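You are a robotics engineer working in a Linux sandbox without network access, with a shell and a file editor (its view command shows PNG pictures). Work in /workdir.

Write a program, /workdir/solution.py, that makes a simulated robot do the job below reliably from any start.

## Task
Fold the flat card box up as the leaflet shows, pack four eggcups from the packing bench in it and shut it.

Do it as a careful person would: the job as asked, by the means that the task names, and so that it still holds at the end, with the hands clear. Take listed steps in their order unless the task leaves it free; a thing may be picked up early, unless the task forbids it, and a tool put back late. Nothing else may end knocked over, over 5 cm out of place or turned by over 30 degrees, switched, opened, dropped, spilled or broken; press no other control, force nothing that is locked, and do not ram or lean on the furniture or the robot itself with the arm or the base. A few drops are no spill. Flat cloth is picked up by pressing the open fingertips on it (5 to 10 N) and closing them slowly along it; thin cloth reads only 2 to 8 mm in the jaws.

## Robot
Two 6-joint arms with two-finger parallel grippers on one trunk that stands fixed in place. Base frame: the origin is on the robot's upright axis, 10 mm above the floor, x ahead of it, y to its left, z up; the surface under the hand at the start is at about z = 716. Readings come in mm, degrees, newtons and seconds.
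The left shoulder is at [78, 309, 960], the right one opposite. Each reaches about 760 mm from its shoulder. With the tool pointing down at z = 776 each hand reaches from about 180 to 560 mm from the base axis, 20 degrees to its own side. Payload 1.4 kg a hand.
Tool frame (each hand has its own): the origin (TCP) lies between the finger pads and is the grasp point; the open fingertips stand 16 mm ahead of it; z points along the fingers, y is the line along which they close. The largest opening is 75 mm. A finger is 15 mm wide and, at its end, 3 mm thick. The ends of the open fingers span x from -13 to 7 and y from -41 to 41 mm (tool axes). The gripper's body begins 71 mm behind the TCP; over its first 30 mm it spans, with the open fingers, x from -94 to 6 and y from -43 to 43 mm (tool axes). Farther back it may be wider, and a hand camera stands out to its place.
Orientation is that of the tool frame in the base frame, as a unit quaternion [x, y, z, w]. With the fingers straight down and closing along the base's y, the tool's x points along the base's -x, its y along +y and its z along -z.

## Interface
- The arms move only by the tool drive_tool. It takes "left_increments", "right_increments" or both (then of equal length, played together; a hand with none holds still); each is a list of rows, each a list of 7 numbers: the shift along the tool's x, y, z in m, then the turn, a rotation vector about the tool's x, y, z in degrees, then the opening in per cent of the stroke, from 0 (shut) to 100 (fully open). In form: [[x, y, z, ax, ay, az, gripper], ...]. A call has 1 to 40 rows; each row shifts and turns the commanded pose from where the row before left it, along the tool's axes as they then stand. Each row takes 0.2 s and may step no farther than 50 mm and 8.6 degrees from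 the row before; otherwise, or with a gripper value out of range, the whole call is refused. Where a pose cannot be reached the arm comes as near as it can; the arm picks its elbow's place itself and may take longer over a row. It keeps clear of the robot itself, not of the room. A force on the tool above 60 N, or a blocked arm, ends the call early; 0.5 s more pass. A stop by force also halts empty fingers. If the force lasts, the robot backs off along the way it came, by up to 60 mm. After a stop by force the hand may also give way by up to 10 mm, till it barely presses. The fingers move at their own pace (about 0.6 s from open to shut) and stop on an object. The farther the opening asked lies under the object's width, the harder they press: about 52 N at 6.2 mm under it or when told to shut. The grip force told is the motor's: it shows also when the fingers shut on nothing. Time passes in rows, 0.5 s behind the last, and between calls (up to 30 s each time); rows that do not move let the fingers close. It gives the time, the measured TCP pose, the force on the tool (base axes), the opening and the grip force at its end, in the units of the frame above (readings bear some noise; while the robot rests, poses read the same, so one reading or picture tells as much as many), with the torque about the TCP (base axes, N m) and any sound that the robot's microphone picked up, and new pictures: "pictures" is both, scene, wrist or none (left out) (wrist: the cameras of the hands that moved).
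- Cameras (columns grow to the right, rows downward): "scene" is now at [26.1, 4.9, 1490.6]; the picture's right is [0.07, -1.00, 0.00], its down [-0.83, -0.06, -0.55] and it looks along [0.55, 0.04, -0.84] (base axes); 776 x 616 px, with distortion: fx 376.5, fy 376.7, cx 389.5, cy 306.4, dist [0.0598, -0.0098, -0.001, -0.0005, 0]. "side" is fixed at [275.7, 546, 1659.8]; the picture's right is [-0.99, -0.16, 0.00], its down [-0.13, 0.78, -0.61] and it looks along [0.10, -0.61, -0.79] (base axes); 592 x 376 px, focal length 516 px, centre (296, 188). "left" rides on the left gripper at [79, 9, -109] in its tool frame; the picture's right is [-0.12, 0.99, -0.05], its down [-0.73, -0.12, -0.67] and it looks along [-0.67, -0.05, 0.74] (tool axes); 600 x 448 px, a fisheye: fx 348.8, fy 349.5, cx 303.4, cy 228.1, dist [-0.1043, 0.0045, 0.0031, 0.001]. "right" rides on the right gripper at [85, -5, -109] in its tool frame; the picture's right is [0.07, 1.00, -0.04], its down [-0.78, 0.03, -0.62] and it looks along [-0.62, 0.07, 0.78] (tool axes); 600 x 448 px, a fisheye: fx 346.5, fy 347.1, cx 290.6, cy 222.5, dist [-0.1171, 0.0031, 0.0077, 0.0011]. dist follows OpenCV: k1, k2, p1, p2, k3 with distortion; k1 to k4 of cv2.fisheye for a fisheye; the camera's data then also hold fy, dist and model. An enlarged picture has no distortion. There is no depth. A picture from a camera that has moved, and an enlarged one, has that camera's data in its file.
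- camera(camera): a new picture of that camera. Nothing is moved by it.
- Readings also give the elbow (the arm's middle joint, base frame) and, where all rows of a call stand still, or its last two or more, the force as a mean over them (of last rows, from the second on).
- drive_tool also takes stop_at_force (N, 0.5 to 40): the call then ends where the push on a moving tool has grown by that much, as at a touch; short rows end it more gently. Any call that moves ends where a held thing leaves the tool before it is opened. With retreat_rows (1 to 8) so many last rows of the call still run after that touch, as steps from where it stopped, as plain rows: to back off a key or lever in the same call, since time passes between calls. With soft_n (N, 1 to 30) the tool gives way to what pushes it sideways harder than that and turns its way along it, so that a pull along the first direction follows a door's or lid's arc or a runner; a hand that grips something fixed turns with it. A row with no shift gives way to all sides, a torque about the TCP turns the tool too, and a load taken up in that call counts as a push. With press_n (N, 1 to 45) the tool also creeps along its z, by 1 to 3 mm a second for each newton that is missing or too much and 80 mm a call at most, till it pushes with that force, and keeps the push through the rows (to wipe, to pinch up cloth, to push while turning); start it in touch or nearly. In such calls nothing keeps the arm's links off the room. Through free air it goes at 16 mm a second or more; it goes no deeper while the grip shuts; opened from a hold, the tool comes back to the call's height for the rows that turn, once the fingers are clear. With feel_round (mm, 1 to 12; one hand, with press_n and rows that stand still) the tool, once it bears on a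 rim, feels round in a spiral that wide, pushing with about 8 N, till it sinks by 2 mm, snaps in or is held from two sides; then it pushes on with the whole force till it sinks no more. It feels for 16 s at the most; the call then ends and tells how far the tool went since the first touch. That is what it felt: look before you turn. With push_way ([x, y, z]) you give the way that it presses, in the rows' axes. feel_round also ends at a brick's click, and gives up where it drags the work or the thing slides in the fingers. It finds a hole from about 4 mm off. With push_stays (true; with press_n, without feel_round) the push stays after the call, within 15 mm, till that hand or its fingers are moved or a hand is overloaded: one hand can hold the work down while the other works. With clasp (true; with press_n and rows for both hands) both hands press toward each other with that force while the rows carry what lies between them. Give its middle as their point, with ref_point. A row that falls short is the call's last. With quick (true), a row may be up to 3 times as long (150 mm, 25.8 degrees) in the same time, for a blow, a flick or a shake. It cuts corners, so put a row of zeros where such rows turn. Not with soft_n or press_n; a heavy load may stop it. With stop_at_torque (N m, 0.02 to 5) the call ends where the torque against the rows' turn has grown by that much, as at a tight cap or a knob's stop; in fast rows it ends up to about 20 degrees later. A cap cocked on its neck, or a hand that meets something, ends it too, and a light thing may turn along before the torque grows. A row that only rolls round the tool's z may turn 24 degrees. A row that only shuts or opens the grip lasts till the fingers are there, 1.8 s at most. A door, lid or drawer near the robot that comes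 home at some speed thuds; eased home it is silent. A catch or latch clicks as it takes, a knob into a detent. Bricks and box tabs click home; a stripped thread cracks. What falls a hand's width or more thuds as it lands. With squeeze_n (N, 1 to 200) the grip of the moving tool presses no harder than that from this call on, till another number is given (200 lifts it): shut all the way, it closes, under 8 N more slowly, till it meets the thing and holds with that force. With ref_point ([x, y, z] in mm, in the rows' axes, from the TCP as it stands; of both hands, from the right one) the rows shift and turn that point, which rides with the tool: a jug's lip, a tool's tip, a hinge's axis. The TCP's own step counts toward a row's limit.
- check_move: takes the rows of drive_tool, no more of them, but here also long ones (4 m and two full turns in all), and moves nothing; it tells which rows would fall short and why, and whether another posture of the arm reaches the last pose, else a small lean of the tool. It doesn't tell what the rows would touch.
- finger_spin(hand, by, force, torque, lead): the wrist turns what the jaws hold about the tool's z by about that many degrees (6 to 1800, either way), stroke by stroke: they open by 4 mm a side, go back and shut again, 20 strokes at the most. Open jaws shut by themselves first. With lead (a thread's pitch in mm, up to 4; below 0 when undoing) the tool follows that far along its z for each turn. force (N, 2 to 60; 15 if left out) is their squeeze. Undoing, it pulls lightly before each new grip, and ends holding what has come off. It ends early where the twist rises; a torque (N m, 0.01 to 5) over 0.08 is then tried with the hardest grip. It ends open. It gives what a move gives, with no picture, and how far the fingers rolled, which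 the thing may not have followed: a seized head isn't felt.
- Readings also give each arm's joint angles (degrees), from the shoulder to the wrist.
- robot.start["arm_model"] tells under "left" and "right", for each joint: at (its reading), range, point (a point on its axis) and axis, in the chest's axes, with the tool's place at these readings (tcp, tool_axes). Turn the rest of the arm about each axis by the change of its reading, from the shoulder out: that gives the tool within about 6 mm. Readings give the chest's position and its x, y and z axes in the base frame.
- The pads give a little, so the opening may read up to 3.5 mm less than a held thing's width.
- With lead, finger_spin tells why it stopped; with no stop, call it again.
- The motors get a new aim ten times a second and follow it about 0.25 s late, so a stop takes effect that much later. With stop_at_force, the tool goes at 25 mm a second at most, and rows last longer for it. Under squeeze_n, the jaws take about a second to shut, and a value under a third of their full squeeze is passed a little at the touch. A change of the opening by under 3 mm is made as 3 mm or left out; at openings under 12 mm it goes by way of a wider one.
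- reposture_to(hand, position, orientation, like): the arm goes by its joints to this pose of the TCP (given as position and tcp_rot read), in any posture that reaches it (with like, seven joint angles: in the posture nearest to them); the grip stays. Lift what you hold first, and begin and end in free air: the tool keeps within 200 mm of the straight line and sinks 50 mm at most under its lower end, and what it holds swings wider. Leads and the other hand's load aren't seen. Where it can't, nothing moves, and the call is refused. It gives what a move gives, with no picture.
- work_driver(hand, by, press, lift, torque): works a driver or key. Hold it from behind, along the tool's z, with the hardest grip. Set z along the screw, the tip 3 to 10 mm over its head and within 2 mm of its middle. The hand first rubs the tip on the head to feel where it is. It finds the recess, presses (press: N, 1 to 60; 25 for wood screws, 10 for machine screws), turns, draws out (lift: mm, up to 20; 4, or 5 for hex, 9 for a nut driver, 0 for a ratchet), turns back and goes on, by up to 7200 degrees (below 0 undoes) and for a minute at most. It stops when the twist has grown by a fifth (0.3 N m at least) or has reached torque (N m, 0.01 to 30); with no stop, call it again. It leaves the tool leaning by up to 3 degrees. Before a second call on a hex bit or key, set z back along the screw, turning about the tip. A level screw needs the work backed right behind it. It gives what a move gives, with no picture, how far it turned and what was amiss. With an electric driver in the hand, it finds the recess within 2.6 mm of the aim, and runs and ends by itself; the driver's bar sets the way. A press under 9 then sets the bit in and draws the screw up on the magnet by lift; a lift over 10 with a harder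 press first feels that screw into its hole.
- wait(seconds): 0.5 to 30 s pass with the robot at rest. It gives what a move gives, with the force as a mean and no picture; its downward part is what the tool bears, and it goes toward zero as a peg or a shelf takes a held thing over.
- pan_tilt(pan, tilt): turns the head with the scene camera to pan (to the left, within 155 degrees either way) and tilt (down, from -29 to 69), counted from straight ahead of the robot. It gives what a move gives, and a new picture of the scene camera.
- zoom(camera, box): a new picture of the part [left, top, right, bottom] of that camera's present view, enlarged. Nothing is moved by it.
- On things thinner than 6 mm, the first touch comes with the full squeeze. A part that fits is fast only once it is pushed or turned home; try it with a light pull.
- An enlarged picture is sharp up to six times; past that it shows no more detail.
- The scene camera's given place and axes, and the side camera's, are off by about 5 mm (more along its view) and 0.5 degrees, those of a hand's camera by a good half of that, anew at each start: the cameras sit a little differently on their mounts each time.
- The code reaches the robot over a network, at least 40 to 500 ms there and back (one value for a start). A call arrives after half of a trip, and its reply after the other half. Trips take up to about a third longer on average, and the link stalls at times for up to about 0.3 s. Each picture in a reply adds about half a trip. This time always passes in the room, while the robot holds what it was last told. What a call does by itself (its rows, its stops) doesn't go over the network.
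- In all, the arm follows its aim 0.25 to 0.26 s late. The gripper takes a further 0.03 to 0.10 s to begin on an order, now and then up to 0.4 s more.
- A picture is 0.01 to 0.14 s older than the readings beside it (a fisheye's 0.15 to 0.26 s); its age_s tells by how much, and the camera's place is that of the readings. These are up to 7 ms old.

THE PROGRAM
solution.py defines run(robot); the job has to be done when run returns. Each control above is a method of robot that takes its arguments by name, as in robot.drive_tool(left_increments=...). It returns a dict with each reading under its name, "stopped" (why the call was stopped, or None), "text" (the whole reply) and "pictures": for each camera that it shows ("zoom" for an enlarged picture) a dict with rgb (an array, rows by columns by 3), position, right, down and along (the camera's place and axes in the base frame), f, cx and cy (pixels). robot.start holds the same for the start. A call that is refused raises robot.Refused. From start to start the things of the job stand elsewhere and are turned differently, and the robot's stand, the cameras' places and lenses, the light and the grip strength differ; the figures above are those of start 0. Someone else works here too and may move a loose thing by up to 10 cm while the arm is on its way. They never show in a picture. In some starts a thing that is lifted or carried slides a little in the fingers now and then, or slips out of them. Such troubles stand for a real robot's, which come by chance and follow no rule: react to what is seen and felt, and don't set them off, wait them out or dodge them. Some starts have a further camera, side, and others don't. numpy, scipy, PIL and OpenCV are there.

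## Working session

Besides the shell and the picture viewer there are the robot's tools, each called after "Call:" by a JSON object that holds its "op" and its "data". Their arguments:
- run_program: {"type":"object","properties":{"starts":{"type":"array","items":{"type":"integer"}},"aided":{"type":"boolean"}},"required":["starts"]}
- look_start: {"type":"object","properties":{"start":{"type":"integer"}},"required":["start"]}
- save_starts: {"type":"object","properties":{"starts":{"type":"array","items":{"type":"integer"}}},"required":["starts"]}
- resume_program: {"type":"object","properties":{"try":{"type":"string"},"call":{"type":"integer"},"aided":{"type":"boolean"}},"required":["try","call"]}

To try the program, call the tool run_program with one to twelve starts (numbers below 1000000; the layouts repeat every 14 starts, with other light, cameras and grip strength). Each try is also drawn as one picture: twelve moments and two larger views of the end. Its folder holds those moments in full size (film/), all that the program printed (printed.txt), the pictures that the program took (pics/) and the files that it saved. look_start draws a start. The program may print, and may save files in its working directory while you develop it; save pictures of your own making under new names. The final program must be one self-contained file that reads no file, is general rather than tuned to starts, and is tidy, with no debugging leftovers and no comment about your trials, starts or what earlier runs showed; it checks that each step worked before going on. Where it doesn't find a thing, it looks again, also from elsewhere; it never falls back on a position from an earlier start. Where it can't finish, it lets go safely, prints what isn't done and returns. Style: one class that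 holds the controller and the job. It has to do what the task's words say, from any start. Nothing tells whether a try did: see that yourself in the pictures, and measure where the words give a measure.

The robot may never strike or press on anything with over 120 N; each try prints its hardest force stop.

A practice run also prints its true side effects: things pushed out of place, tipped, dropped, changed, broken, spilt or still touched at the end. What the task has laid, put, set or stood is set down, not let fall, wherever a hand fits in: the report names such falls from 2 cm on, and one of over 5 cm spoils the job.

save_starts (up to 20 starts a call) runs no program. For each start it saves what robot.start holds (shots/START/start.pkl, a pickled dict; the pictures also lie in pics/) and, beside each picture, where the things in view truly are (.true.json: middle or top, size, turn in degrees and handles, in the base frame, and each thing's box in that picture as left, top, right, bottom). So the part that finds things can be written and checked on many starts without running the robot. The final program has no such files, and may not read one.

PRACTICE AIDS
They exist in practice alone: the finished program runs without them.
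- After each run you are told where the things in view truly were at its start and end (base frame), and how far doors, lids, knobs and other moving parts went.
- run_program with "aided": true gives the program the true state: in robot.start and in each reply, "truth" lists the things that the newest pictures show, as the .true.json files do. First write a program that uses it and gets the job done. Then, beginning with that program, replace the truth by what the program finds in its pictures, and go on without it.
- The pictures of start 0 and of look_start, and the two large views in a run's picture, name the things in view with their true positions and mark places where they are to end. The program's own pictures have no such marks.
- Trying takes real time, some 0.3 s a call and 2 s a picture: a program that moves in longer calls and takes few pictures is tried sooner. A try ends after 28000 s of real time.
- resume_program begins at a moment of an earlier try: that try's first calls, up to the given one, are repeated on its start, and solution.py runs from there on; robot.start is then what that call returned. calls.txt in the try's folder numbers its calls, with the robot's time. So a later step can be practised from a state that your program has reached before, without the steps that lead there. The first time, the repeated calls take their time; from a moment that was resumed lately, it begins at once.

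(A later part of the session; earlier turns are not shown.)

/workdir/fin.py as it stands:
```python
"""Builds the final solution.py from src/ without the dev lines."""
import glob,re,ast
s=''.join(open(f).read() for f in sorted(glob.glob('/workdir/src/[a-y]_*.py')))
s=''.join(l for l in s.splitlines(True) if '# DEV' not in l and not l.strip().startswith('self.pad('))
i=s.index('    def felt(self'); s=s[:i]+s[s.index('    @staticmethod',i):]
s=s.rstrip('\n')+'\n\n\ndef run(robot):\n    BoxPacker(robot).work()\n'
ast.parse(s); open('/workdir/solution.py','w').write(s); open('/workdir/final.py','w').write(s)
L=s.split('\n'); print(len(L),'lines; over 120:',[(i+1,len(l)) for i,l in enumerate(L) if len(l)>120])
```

```bash
cd /workdir && cat src/f_job.py
```

```text
    # ------------------------------------------------------------------ the job

    def calibrate(self, hand, spots):
        """Learns an arm's errors from pictures of the flat blank, taken over these spots in various postures."""
        side, obstacles, chance = -1 if hand == "left" else 1, self.obstacles(), np.random.default_rng(0)
        self.retire(OTHER[hand])
        for x, y in spots:
            for _ in range(60):
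                toward = side * chance.uniform(0, 130)
                axes = down(toward + chance.uniform(-80, 80), chance.uniform(10, 45), toward)
                way = self.way((x, y, SAFE), axes, STROKE)
                if self.margin(hand, [way], obstacles) > 10:
                    self.swing(hand, way)
                    self.fit(self.shoot(hand))
                    break

    def glances(self):
        """Pictures from the head, turned one way after another, with both hands out of view."""
        self.let_go()
        for head in ((0, 62), (15, 55), (-20, 55)):
            self.scene = self.shoot("scene", head=head)
            yield self.scene

    def seek_box(self):
        """Finds the box anywhere on the bench."""
        for picture in self.glances():
            self.find_box(picture)
            self.find_box(picture)
            if self.fit(picture)[0] and self.fit(self.overview())[0]:
                return
        raise RuntimeError("the box is not to be seen")

    def seek_cups(self):
        """Finds the four eggcups, and stands up one that has fallen over."""
        for _ in range(5):
            for picture in self.glances():
                self.cups = self.find_cups(picture)[:4]
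                if len(self.cups) == 4:
                    return
            self.cups = self.find_cups(next(self.glances()))
            near = self.find_fallen_cup(self.scene, (450, 140), 310)[0]
            close = self.shoot("scene", np.tile(self.pixels(self.scene, near), 2) + (-75, -60, 75, 60))
            middle, mouth, score = self.find_fallen_cup(close, near, 80)
            log("   seek", near, middle, mouth, score, np.array(self.both) * 10)  # DEV
            if score < 5:
                break
            room = np.min([cdist(PLACES, self.obstacles()[:, :2]).min(1),
                           *(PLACES @ normal[:2] - offset for normal, offset in self.edges)], 0)
            place = PLACES[np.argmax(np.minimum(room, 100) - np.abs(self.reach(PLACES) - 410) / 2)]
            self.stand_up(middle, mouth, np.r_[place, self.state[BOX[2]]])
        raise RuntimeError("four upright eggcups are not to be seen")

    def look(self, folds={}, *pictures):
        """Measures the box; if it is not where it was, looks again with the hands away, and then everywhere."""
        if not self.measure([self.overview(), *pictures], folds):
            self.let_go()
            folds = {"back": self.state[FOLD["back"]], **folds}
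            if not self.measure([self.overview(), *pictures], folds):
                self.seek_box()
                self.measure([self.overview(), *pictures], folds)

    def get_ready(self):
        """find the things and stand the eggcups aside"""
        self.seek_box()
        self.cups = self.find_cups(self.scene)[:4]
        self.gauge_mount("right")
        self.calibrate("right", [(0, -60), (60, 0), (-80, 20), (-80, -80), (0, -160), (60, -80)])
        self.calibrate("left", [(0, 180), (60, 180), (-60, 180), (-40, 100)])
        picture = next(self.glances())
        self.look()
        self.edges = [self.find_edge(picture, 0, np.array([300, 80, 0]), 0.25),
                      self.find_edge(picture, -90, np.array([520, 300, 0]), 0.6)]
        self.paper = self.find_paper(picture)
        self.home = np.array([np.clip(self.paper[np.abs(self.paper[:, 1] + 75) < 285, 0].min() - 175, 370, 398), -5, 0])
        self.seek_cups()
        self.clear_cups()

    def reach(self, places):
        """How far places on the bench are from the left shoulder."""
        return np.linalg.norm(places - self.model["left"]["point"][0, :2], axis=1)

    def fetch_blank(self):
        """slide the blank between the hands"""
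        name = "far side" if self.spot(81, -50)[0] < 505 else "near side"
        for least in (RAISED, 46):
            self.break_crease(name, least)
        self.shift(self.home)

    def gauge_arms(self):
        """gauge the arms over the blank"""
        for hand, spots in (("right", [(0, -300), (-60, -220), (80, -220), (90, -60), (90, 60), (0, 60), (-90, 60),
                                       (-90, -60), (0, -140), (0, -300)]),
                            ("left", [(0, 160), (-90, 100), (-90, -20), (0, -160), (90, -60), (90, 60), (90, 120),
                                      (0, 60), (0, -80), (0, 160)])):
            self.retire(OTHER[hand])
            self.gauge_mount(hand)
            self.calibrate(hand, spots)
        self.forget(np.r_[np.arange(BOX[0]), BOX[2]], 0)

    def unfitness(self, places):
        """How bad places are for eggcups: in the way of box or hands, near the leaflet or an edge, or far off."""
        x, y = (places - self.home[:2]).T
        depths = [0 * x, np.minimum(np.interp(y, (40, 90), (225, 200)) - x, 365 - y)]
        for *middle, angle in np.linspace(self.state[BOX[[0, 1, 3]]], self.home, 6)[1:]:
            x, y = ((places - middle) @ turn(angle * EZ)[:2, :2]).T
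            depths.append(np.minimum(175 - np.abs(x), 240 - y))
        reach = self.reach(places)
        return (np.max(depths, 0) + np.maximum(70 - cdist(places, self.paper).min(1), 0)
                + 5 * sum(np.maximum(offset + 50 - places @ normal[:2], 0) for normal, offset in self.edges)
                + np.maximum(reach - 625, 0) + np.abs(reach - 350) / 100)

    def clear_cups(self):
        """Stands the eggcups on a free part of the bench, as far as they are not there."""
        for _ in range(12):
            feet, unfitness = np.array(self.cups)[:, :2], self.unfitness(PLACES)
            for i in np.argsort(-feet[:, 0]):
                costs = unfitness + 2 * np.maximum(78 - cdist(PLACES, np.delete(feet, i, 0)).min(1), 0)
                if self.unfitness(feet)[i] > costs.min() + 15:
                    break
            else:
                return
            place = np.r_[PLACES[costs.argmin()], self.state[BOX[2]]]
            if self.carry(self.cups.pop(i), place):
                self.cups.append(place)
            else:
                self.seek_cups()
        raise RuntimeError("no room could be cleared on the bench")

    def shift(self, place, slack=1.0):
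        """Slides the box to a place (x, y, turn), unless it is there."""
        for again in range(5):
            if (np.abs(self.state[BOX[[0, 1, 3]]] - place) < (slack + again / 4) * np.array([8, 12, 3])).all():
                return
            self.let_go()
            self.drag(place)
            self.retire("right")
            self.look({name: self.state[FOLD[name]] for name in ("near side", "far side")
                       if 40 < self.state[FOLD[name]] < 75})
        raise RuntimeError("the box does not slide to its place")

    def let_go(self):
        """Sets down what is held and takes the hands away, the one that presses harder last."""
        for hand in sorted(HANDS, key=lambda hand: -self.force[hand][2]):
            way, opening = self.here(hand), self.reply[hand + "_opening"]
            if self.laden and hand == "left":
                self.move({hand: [way._replace(point=np.r_[way.point[:2], self.state[BOX[2]] + 18])]}, 6)
                self.laden = False
            if opening > way.grip + 1:
                self.move({hand: [self.here(hand)._replace(force=share * way.force) for share in (0.7, 0.4, 0)]})
                self.move({hand: [self.here(hand)._replace(grip=min(STROKE, opening + 15))] * 3}, squeeze_n=200)
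            self.retire(hand)

    def fold(self, hand, name, least, folds, act, pin=None):
        """Repeats an act, with the other hand holding at pin, until the pictures show a crease's least angle."""
        for again in range(5):
            if self.state[FOLD[name]] >= least * (1 - 0.025 * max(0, again - 1)):
                return
            if again == 4:
                raise RuntimeError(f"the {name} does not stay folded")
            try:
                if pin:
                    self.pin(OTHER[hand], *pin)
                act(again)
            except RuntimeError as trouble:
                print(f"While folding the {name}: {trouble}")
                self.let_go()
            self.look(folds, *[self.view(hand, name, folds)] if name != "back" else [])

    def view(self, hand, name, folds):
        """A hand's picture of a panel from above and, if it can be had, from outside; the hand then goes away."""
        def sight(option):
            return down(*option) @ (-0.33, 0, 0.94)

        def hover(option):
            return [self.way(target - 250 * sight(option) + down(*option) @ (-82, 0, 125), down(*option), STROKE)]

        out = heading(FLAPS[name][0]) if name in FLAPS else np.zeros(3)
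        target = self.card(name, (*np.mean(PANELS[name][3], 0), 0), **folds)[0] * (1, 1, 0) - 15 * out + 15 * EZ
        ahead = bearing(self.spot(*target) - self.model[hand]["point"][0]) - self.state[BOX[3]]
        options = product(ahead + np.arange(-100, 101, 25), (0, 12, 24, 36), (ahead - 60, ahead, ahead + 60))
        options = sorted(options, key=lambda option: np.linalg.norm(sight(option) + EZ + 0.4 * out))
        self.rise(hand, 90)
        self.swing(hand, *hover(self.choose(hand, options, hover, 6)))
        picture = self.shoot(hand)
        self.retire(hand)
        return picture

    def side_stands(self):
        """Tells whether there is a side to slide the box by."""
        return max(self.state[FOLD["near side"]], self.state[FOLD["far side"]]) > 44

    def survey(self):
        """Takes the hands away and puts the eggcups and the box back if they have been moved."""
        self.seek_cups()
        self.look()
        self.clear_cups()
        if self.side_stands():
            self.shift(self.home, 2)
        self.retire("left")

    def pin(self, hand, x, y):
        """Has one hand hold the box down, unless it does so."""
        if self.force[hand][2] > -20 or np.linalg.norm(self.here(hand).point - self.spot(x, y)) > 20:
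            self.survey()
            self.hold(hand, x, y)

    def inset(self, x, y):
        """How far a point of the box frame lies within the bench's near edge."""
        normal, offset = self.edges[0]
        return self.spot(x, y) @ normal - offset

    def break_crease(self, name, least=RAISED):
        """Raises a flat panel's edge so far that a finger can get behind it."""
        def act(again):
            ledge = self.inset(*crease + FLAPS[name][1] * heading(FLAPS[name][0])[:2])
            if -6 < ledge < 18 and self.side_stands():                   # a finger would pinch the bench's edge
                self.shift(self.state[BOX[[0, 1, 3]]] + (27 - ledge, 0, 0))
            if self.inset(*crease) > 17:
                self.let_go()
                self.prise(hand, name, crease, again)
            elif self.state[FOLD[name]] < RAISED:
                self.lift(hand, name)
            else:
                self.bend(hand, name, 108)

        x, y = PANELS[name][1]
        y = {"inner": 138, "far side": -70, "near side": -40, "far wing": -230, "near wing": -230}.get(name, y)
        hand, crease = "left" if y > 0 else "right", (x or np.clip(55 - self.inset(0, y), 0, 40), y)
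        self.fold(hand, name, least, {name: least + 13}, act)

    def break_creases(self):
        """lift the blank's edges off the bench"""
        for name in ("inner", "far side", "far wing", "flap", "near side", "near wing"):
            self.shift(self.home, 1.8)
            self.break_crease(name)

    def raise_sides(self):
        """raise the sides"""
        for side in ("far", "near"):
            name = side + " side"
            self.shift(self.home, 1.5)
            self.break_crease(name)
            self.fold("right", name, 86, {name: 90, side + " front ear": -28, side + " back ear": -28},
                      lambda again: self.bend("right", name, 150 + 3 * again, 11 + 2 * again, 10))

    def tuck_ears(self):
        """tuck the ears in"""
        self.home[0] = max(self.home[0], 382)                            # the near ears need room from the trunk
        for hand, end, along, pin in (("right", "back", -1, (10, 30)), ("left", "front", 1, (-8, -18))):
            self.shift(self.home, 1.8)
            for side, across in (("far", 1), ("near", -1)):
                name = f"{side} {end} ear"
                self.fold(hand, name, 72, {side + " side": 87, name: 85},
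                          lambda again: self.tuck(hand, across, along), pin)

    def fold_front(self):
        """raise the front wall and roll the inner wall into its slots"""
        def act(again):
            if self.state[FOLD["rim"]] + self.state[FOLD["inner"]] < 43:
                self.raise_front("left")
            else:
                self.crease_hem("left")

        pin, hem = (-8, -18), [FOLD[name] for name in ("front", "rim", "inner")]
        if not self.clicks:
            self.look()
            self.shift(self.home, 1.8)
            self.fold("left", "front", 35, {"front": 47, "inner": self.state[FOLD["inner"]]}, act, pin)
            self.fold("left", "inner", 38, {"front": 47, "inner": 48}, lambda again: self.crease_hem("left"), pin)
            self.pin("right", *pin)
            self.forget(hem, 6, (52, 35, 70))                            # how it stands if it springs open again
            self.roll_hem()
            self.latch_hem()
        if not self.clicks:
            raise RuntimeError("the tabs have not clicked into their slots")
        self.forget(hem + [FOLD[side + part] for side in ("far", "near") for part in (" side", " front ear")], 1, 90)

    def lift_lid(self):
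        """raise the lid off the bench"""
        self.let_go()
        self.look({"back": 9})
        self.fold("right", "back", 6, {"back": 17}, lambda again: self.swing_back(25), (0, 5))

    def fold_back(self):
        """fold the back wall"""
        if self.inset(0, 0) < 80:
            self.home[:2] = min(435, self.edges[0][1] + 100), -15
            self.shift(self.home)
        self.break_crease("flap")
        self.pin("left", 0, 5)
        self.swing_back(0)
        self.retire("right")
        self.look({"back": 7})

    def fold_lid(self):
        """fold the lid's wings and flap"""
        for name in ("far wing", "near wing", "flap"):
            self.break_crease(name)
        for name in ("far wing", "near wing"):
            self.fold("right", name, 91, {name: 95},
                      lambda again: self.bend("right", name, 165, 6 + again, 0.5 + again))
        self.fold("right", "flap", 45, {"flap": 58}, lambda again: self.bend("right", "flap", 105))

    def pack(self):
        """set the four eggcups in the box"""
        for _ in range(9):
            self.seek_cups()
            self.look()
            self.cups.sort(key=lambda cup: (self.packed(cup), cup[0]))
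            if self.packed(self.cups[0]):
                return
            cup = self.cups.pop(0)
            self.carry(cup, max((self.spot(x, y, THICK) for x in (36, -36) for y in (-37, 31)),
                                key=lambda spot: min(60, *(np.linalg.norm(spot - other) for other in self.cups))))
        raise RuntimeError("not all eggcups stand in the box")

    def is_shut(self):
        """Finds how far the lid has come over or sprung back; tells whether it is shut."""
        self.let_go()
        lid = [FOLD["back"], FOLD["lid"], FOLD["flap"]]
        ajar, over = [self.state[lid], (33, 4, 60), (45, 22, 60), (50, 45, 60)], [(88, 80, 80), (88, 94, 85)]
        for _ in range(2):
            picture, state, doubt, fits = self.overview(), self.state, self.doubt, []
            in_sight = any(map(self.packed, self.find_cups(picture, self.spot(0, 0), 110, 0.3)))
            for folds in ajar if in_sight else over:
                self.state, self.doubt = state.copy(), doubt.copy()
                self.forget(lid, 5, folds)
                self.forget(BOX[[0, 1, 3]], (8, 8, 3))
                found, sought = self.fit(picture)
                fits.append((found / max(sought, 1), self.state, self.doubt))
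                log("   lid", folds, found, sought, self.state[[FOLD["back"], FOLD["lid"], FOLD["flap"]]])  # DEV
            share, self.state, self.doubt = max(fits, key=lambda fit: fit[0])
            if share:
                return self.state[FOLD["back"]] + self.state[FOLD["lid"]] > 173
            self.seek_box()
        raise RuntimeError("the lid is not to be seen")

    def shut(self):
        """shut the lid"""
        if not self.is_shut():
            self.shift(self.home, 2.5)
            self.bring_lid()
            self.tuck_flap()
            if not self.is_shut():
                raise RuntimeError("the lid does not stay shut")

    def attempt(self, step):
        """Does a step of the job, starting it afresh after a trouble; tells whether it is done."""
        for _ in range(4):
            try:
                step()
                return True
            except Exception as trouble:
                print(f"While trying to {step.__doc__}: {trouble}")
                with suppress(Exception):
                    self.let_go()
        return False

    def work(self):
        """Does the steps in their order, and says which are not done if one fails."""
        steps = [self.get_ready, self.fetch_blank, self.gauge_arms, self.break_creases, self.raise_sides,
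                 self.tuck_ears, self.fold_front, self.fold_back, self.fold_lid, self.lift_lid, self.pack, self.shut]
        while steps and self.attempt(steps[0]):
            steps.pop(0)
        print("Not done: " + "; ".join(step.__doc__ for step in steps) if steps else "The box is packed and shut.")
```

```bash
cd /workdir && python3 fin.py && python3 lint.py; grep -nE 'DEV|pickle|truth|log\(|\.pad\(|\.tell\(|open\(' solution.py; cp solution.py tmp/final_130.py; sed -n 1,140p solution.py
```

```text
1705 lines; over 120: []
unused globals {'run'}
unused members {'__init__'}
undefined members set()
tuck_ears unused {'again'}
fold_front unused {'again'}
fold_front act unused args {'again'}
lift_lid unused {'again'}
no docstring: ['unit', 'skew', 'turn_vector', 'heading', 'bearing', 'panel_at', '__init__', 'read_pose', 'levers', 'gap', 'call', 'pixels', 'behind_arms', 'check_arrival', 'packed', 'run']
714:        light, rings = np.log(cv2.GaussianBlur(view[..., 1:].mean(2), (0, 0), 1.2) + 20), np.zeros((4, *view.shape[:2]))
735:        view = np.log(cv2.blur(self.bench_map(picture, CUP_RADIUS, corner, free.shape, 1.0), (3, 3)) + 10)
758:        light, edges = np.log(picture["rgb"] + 20.0), []
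809:            room = min(room, -4 * np.log(np.exp(-rooms / 4).sum()))
"""Fold a flat mailer box as its leaflet shows, pack four eggcups in it and shut it.

Lengths are in mm, angles in degrees, forces in N.  The box frame has its origin on the bench under the
middle of the box's floor, X across the box (away from the robot), Y toward the front wall and Z up.
"""
import re
from collections import namedtuple
from contextlib import suppress
from itertools import product

import cv2
import numpy as np
from scipy.ndimage import map_coordinates
from scipy.spatial.distance import cdist
from scipy.spatial.transform import Rotation

EX, EY, EZ = np.eye(3)
HANDS = ("left", "right")
OTHER = {"left": "right", "right": "left"}

# The arms.
JOINTS = [0, 1, 3, 4, 5, 6]                              # the readings that belong to real joints
STIFFNESS = np.radians([80, 80, 80, 10, 10, 10]) * 1000  # N mm per degree
FLEX = np.array([0.03, 0.03, 0.06, 0.45, 0.55, 0.55]) / 1000  # degrees per N mm that the readings don't show
GIVE = (22.0, 183.0)                                     # the most that a joint and the tool are made to give way
LAG = np.array([0.2, 0.7, 0.45, 0.3, 0.33, 0.3])         # how far friction keeps a joint behind its aim
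SLACK = (np.r_[LAG, np.zeros(12)],                       # friction, sag and the aim's offset, with their doubt
         np.diag(np.r_[LAG / 2, LAG / 2, 4, 4, 4, 0.5, 0.5, 0.5] ** 2))
TIP = np.array([0.0, 0.0, 16.0])                         # between the fingertips, in the tool frame
STROKE = 75.0
SAFE = 75.0                                              # the height at which a hand clears all things
ALOFT = 90.0                                             # how high an eggcup is carried
PRESS = 35.0                                             # how hard the fingers bear on the bench to prise an edge up
MOMENT = 145.0                                           # N mm that bend a crease
KEEP = 0.55                                              # the share of a bend that a crease keeps
CUP_HEIGHT, CUP_RADIUS = 34.0, 25.5

# A place on a hand's way: fingertips, tool axes, opening, and the force and torque to be exerted there.
FREE = np.zeros(6)
Way = namedtuple("Way", "point axes grip force", defaults=(None, FREE))

# The flat blank.  Each panel: parent, a point of its crease, the crease's direction and its outline.
THICK = 3.0
PANELS = {
    "floor": (None, (0, 0), (1, 0), [(-81.5, -86.5), (81.5, -86.5), (81.5, 86.5), (-81.5, 86.5)]),
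    "front": ("floor", (0, 86.5), (1, 0), [(-82, 86.5), (82, 86.5), (82, 138), (-82, 138)]),
    "rim": ("front", (0, 138), (1, 0), [(-78.5, 138), (78.5, 138), (78.5, 144.5), (-78.5, 144.5)]),
    "inner": ("rim", (0, 144.5), (1, 0), [(-78.5, 144.5), (78.5, 144.5), (75.3, 191.4), (61, 191.4), (59.5, 194.2),
                                          (29, 194.2), (27.5, 191.4), (-27.5, 191.4), (-29, 194.2),
                                          (-59.5, 194.2), (-61, 191.4), (-75.3, 191.4)]),
    "back": ("floor", (0, -86.5), (-1, 0), [(81, -86.5), (-81, -86.5), (-81, -137), (81, -137)]),
    "lid": ("back", (0, -137), (-1, 0), [(76.7, -137), (-76.7, -137), (-76.7, -299), (76.7, -299)]),
    "flap": ("lid", (0, -299), (-1, 0), [(71, -299), (-71, -299), (-60, -339), (60, -339)]),
}
for _name, _s in (("far", 1), ("near", -1)):
    for _part, _parent, _pivot, _axis, _outline in (
            ("side", "floor", (81.5, 0), (0, -_s), [(81.5, 83), (81.5, -83), (131.7, -83), (131.7, 83)]),
            ("front ear", _name + " side", (107, 83), (1, 0),
             [(84, 83), (129.7, 83), (129.7, 122), (119.7, 141.4), (84, 141.4)]),
            ("back ear", _name + " side", (107, -83), (-1, 0),
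             [(129.7, -83), (84, -83), (84, -141), (119.5, -141), (129.7, -121.5)]),
            ("wing", "lid", (77, -216), (0, -_s), [(77, -143), (77, -290.5), (118.6, -273.7), (118.6, -189),
                                                   (103, -161), (94, -151), (86, -145.5)])):
        PANELS[f"{_name} {_part}"] = (_parent, (_s * _pivot[0], _pivot[1]), _axis,
                                      [(_s * x, y) for x, y in _outline][::_s])
RAISED = 11                                              # the angle from which on a finger gets behind a panel
CREASES = list(PANELS)[1:]
FLAPS = {"far side": (0, 50.2), "near side": (180, 50.2), "far wing": (0, 41.6), "near wing": (180, 41.6),
         "inner": (90, 53.4), "flap": (-90, 40.0)}       # which way the free panels point, and their widths
SLOTS = [[(s * x, y) for x, y in [(26.5, 76.5), (26.5, 81.2), (62.2, 81.2), (62.2, 76.5)]][::s] for s in (1, -1)]

MAP_ORIGIN = np.array([120.0, -850.0])                   # the corner of the view of the bench from above
PLACES = np.mgrid[280:720:6, -60:560:6].reshape(2, -1).T  # where an eggcup might be stood

# Where each unknown stands in the estimate.
ARM = {"left": np.arange(0, 45), "right": np.arange(45, 90)}
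MOUNT = {"left": np.arange(90, 96), "right": np.arange(96, 102), "scene": np.arange(102, 108)}
BOX = np.arange(108, 112)                                # x, y, the bench's height, the turn
FOLD = {name: 112 + i for i, name in enumerate(CREASES)}
JITTER = 112 + len(CREASES) + np.arange(6)               # what is amiss with one picture's pose alone
UNKNOWNS = JITTER[-1] + 1


def unit(v):
    v = np.asarray(v, float)
    return v / np.maximum(np.linalg.norm(v, axis=-1, keepdims=True), 1e-12)


def skew(v):
    return np.array([[0, -v[2], v[1]], [v[2], 0, -v[0]], [-v[1], v[0], 0]])


def turn(vector):
    """The rotation matrix of a rotation vector."""
    angle = float(np.sqrt(np.dot(vector, vector)))
    if angle < 1e-9:
        return np.eye(3)
    k, t = skew(np.asarray(vector) / angle), np.radians(angle)
    return np.eye(3) + np.sin(t) * k + (1 - np.cos(t)) * k @ k


def turn_vector(matrix):
    return np.degrees(Rotation.from_matrix(matrix).as_rotvec())


def heading(angle):
    return np.array([np.cos(np.radians(angle)), np.sin(np.radians(angle)), 0.0])


def bearing(v):
    return float(np.degrees(np.arctan2(v[1], v[0])))


def down(yaw, lean=0.0, toward=0.0):
    """Tool axes: fingers down with the camera looking along yaw, then leant so that they point toward a bearing."""
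    return turn(lean * heading(toward - 90)) @ turn(yaw * EZ) @ np.diag([-1.0, 1.0, -1.0])


def project(picture, local):
    """The pixels of points that are given in a camera's own axes."""
    x, y, z = np.moveaxis(np.asarray(local, float), -1, 0)
    k = picture.get("dist")
    if picture.get("model") == "fisheye":
        r = np.hypot(x, y) + 1e-9
        t = np.minimum(np.arctan2(r, z), 1.5)
        s = t * (1 + k[0] * t ** 2 + k[1] * t ** 4 + k[2] * t ** 6 + k[3] * t ** 8) / r
        x, y = x * s, y * s
    else:
        x, y = x / np.maximum(z, 1e-3), y / np.maximum(z, 1e-3)
        if k is not None:
            r = np.minimum(x * x + y * y, 3)
            s = 1 + k[0] * r + k[1] * r ** 2 + k[4] * r ** 3
            x, y = (x * s + 2 * k[2] * x * y + k[3] * (r + 2 * x * x),
                    y * s + 2 * k[3] * x * y + k[2] * (r + 2 * y * y))
    return np.stack([picture["f"] * x + picture["cx"], picture.get("fy", picture["f"]) * y + picture["cy"]], -1)


def sample(image, pixels):
    """An image's values at pixels; NaN outside it."""
    at = [pixels[..., 1], pixels[..., 0]]
```

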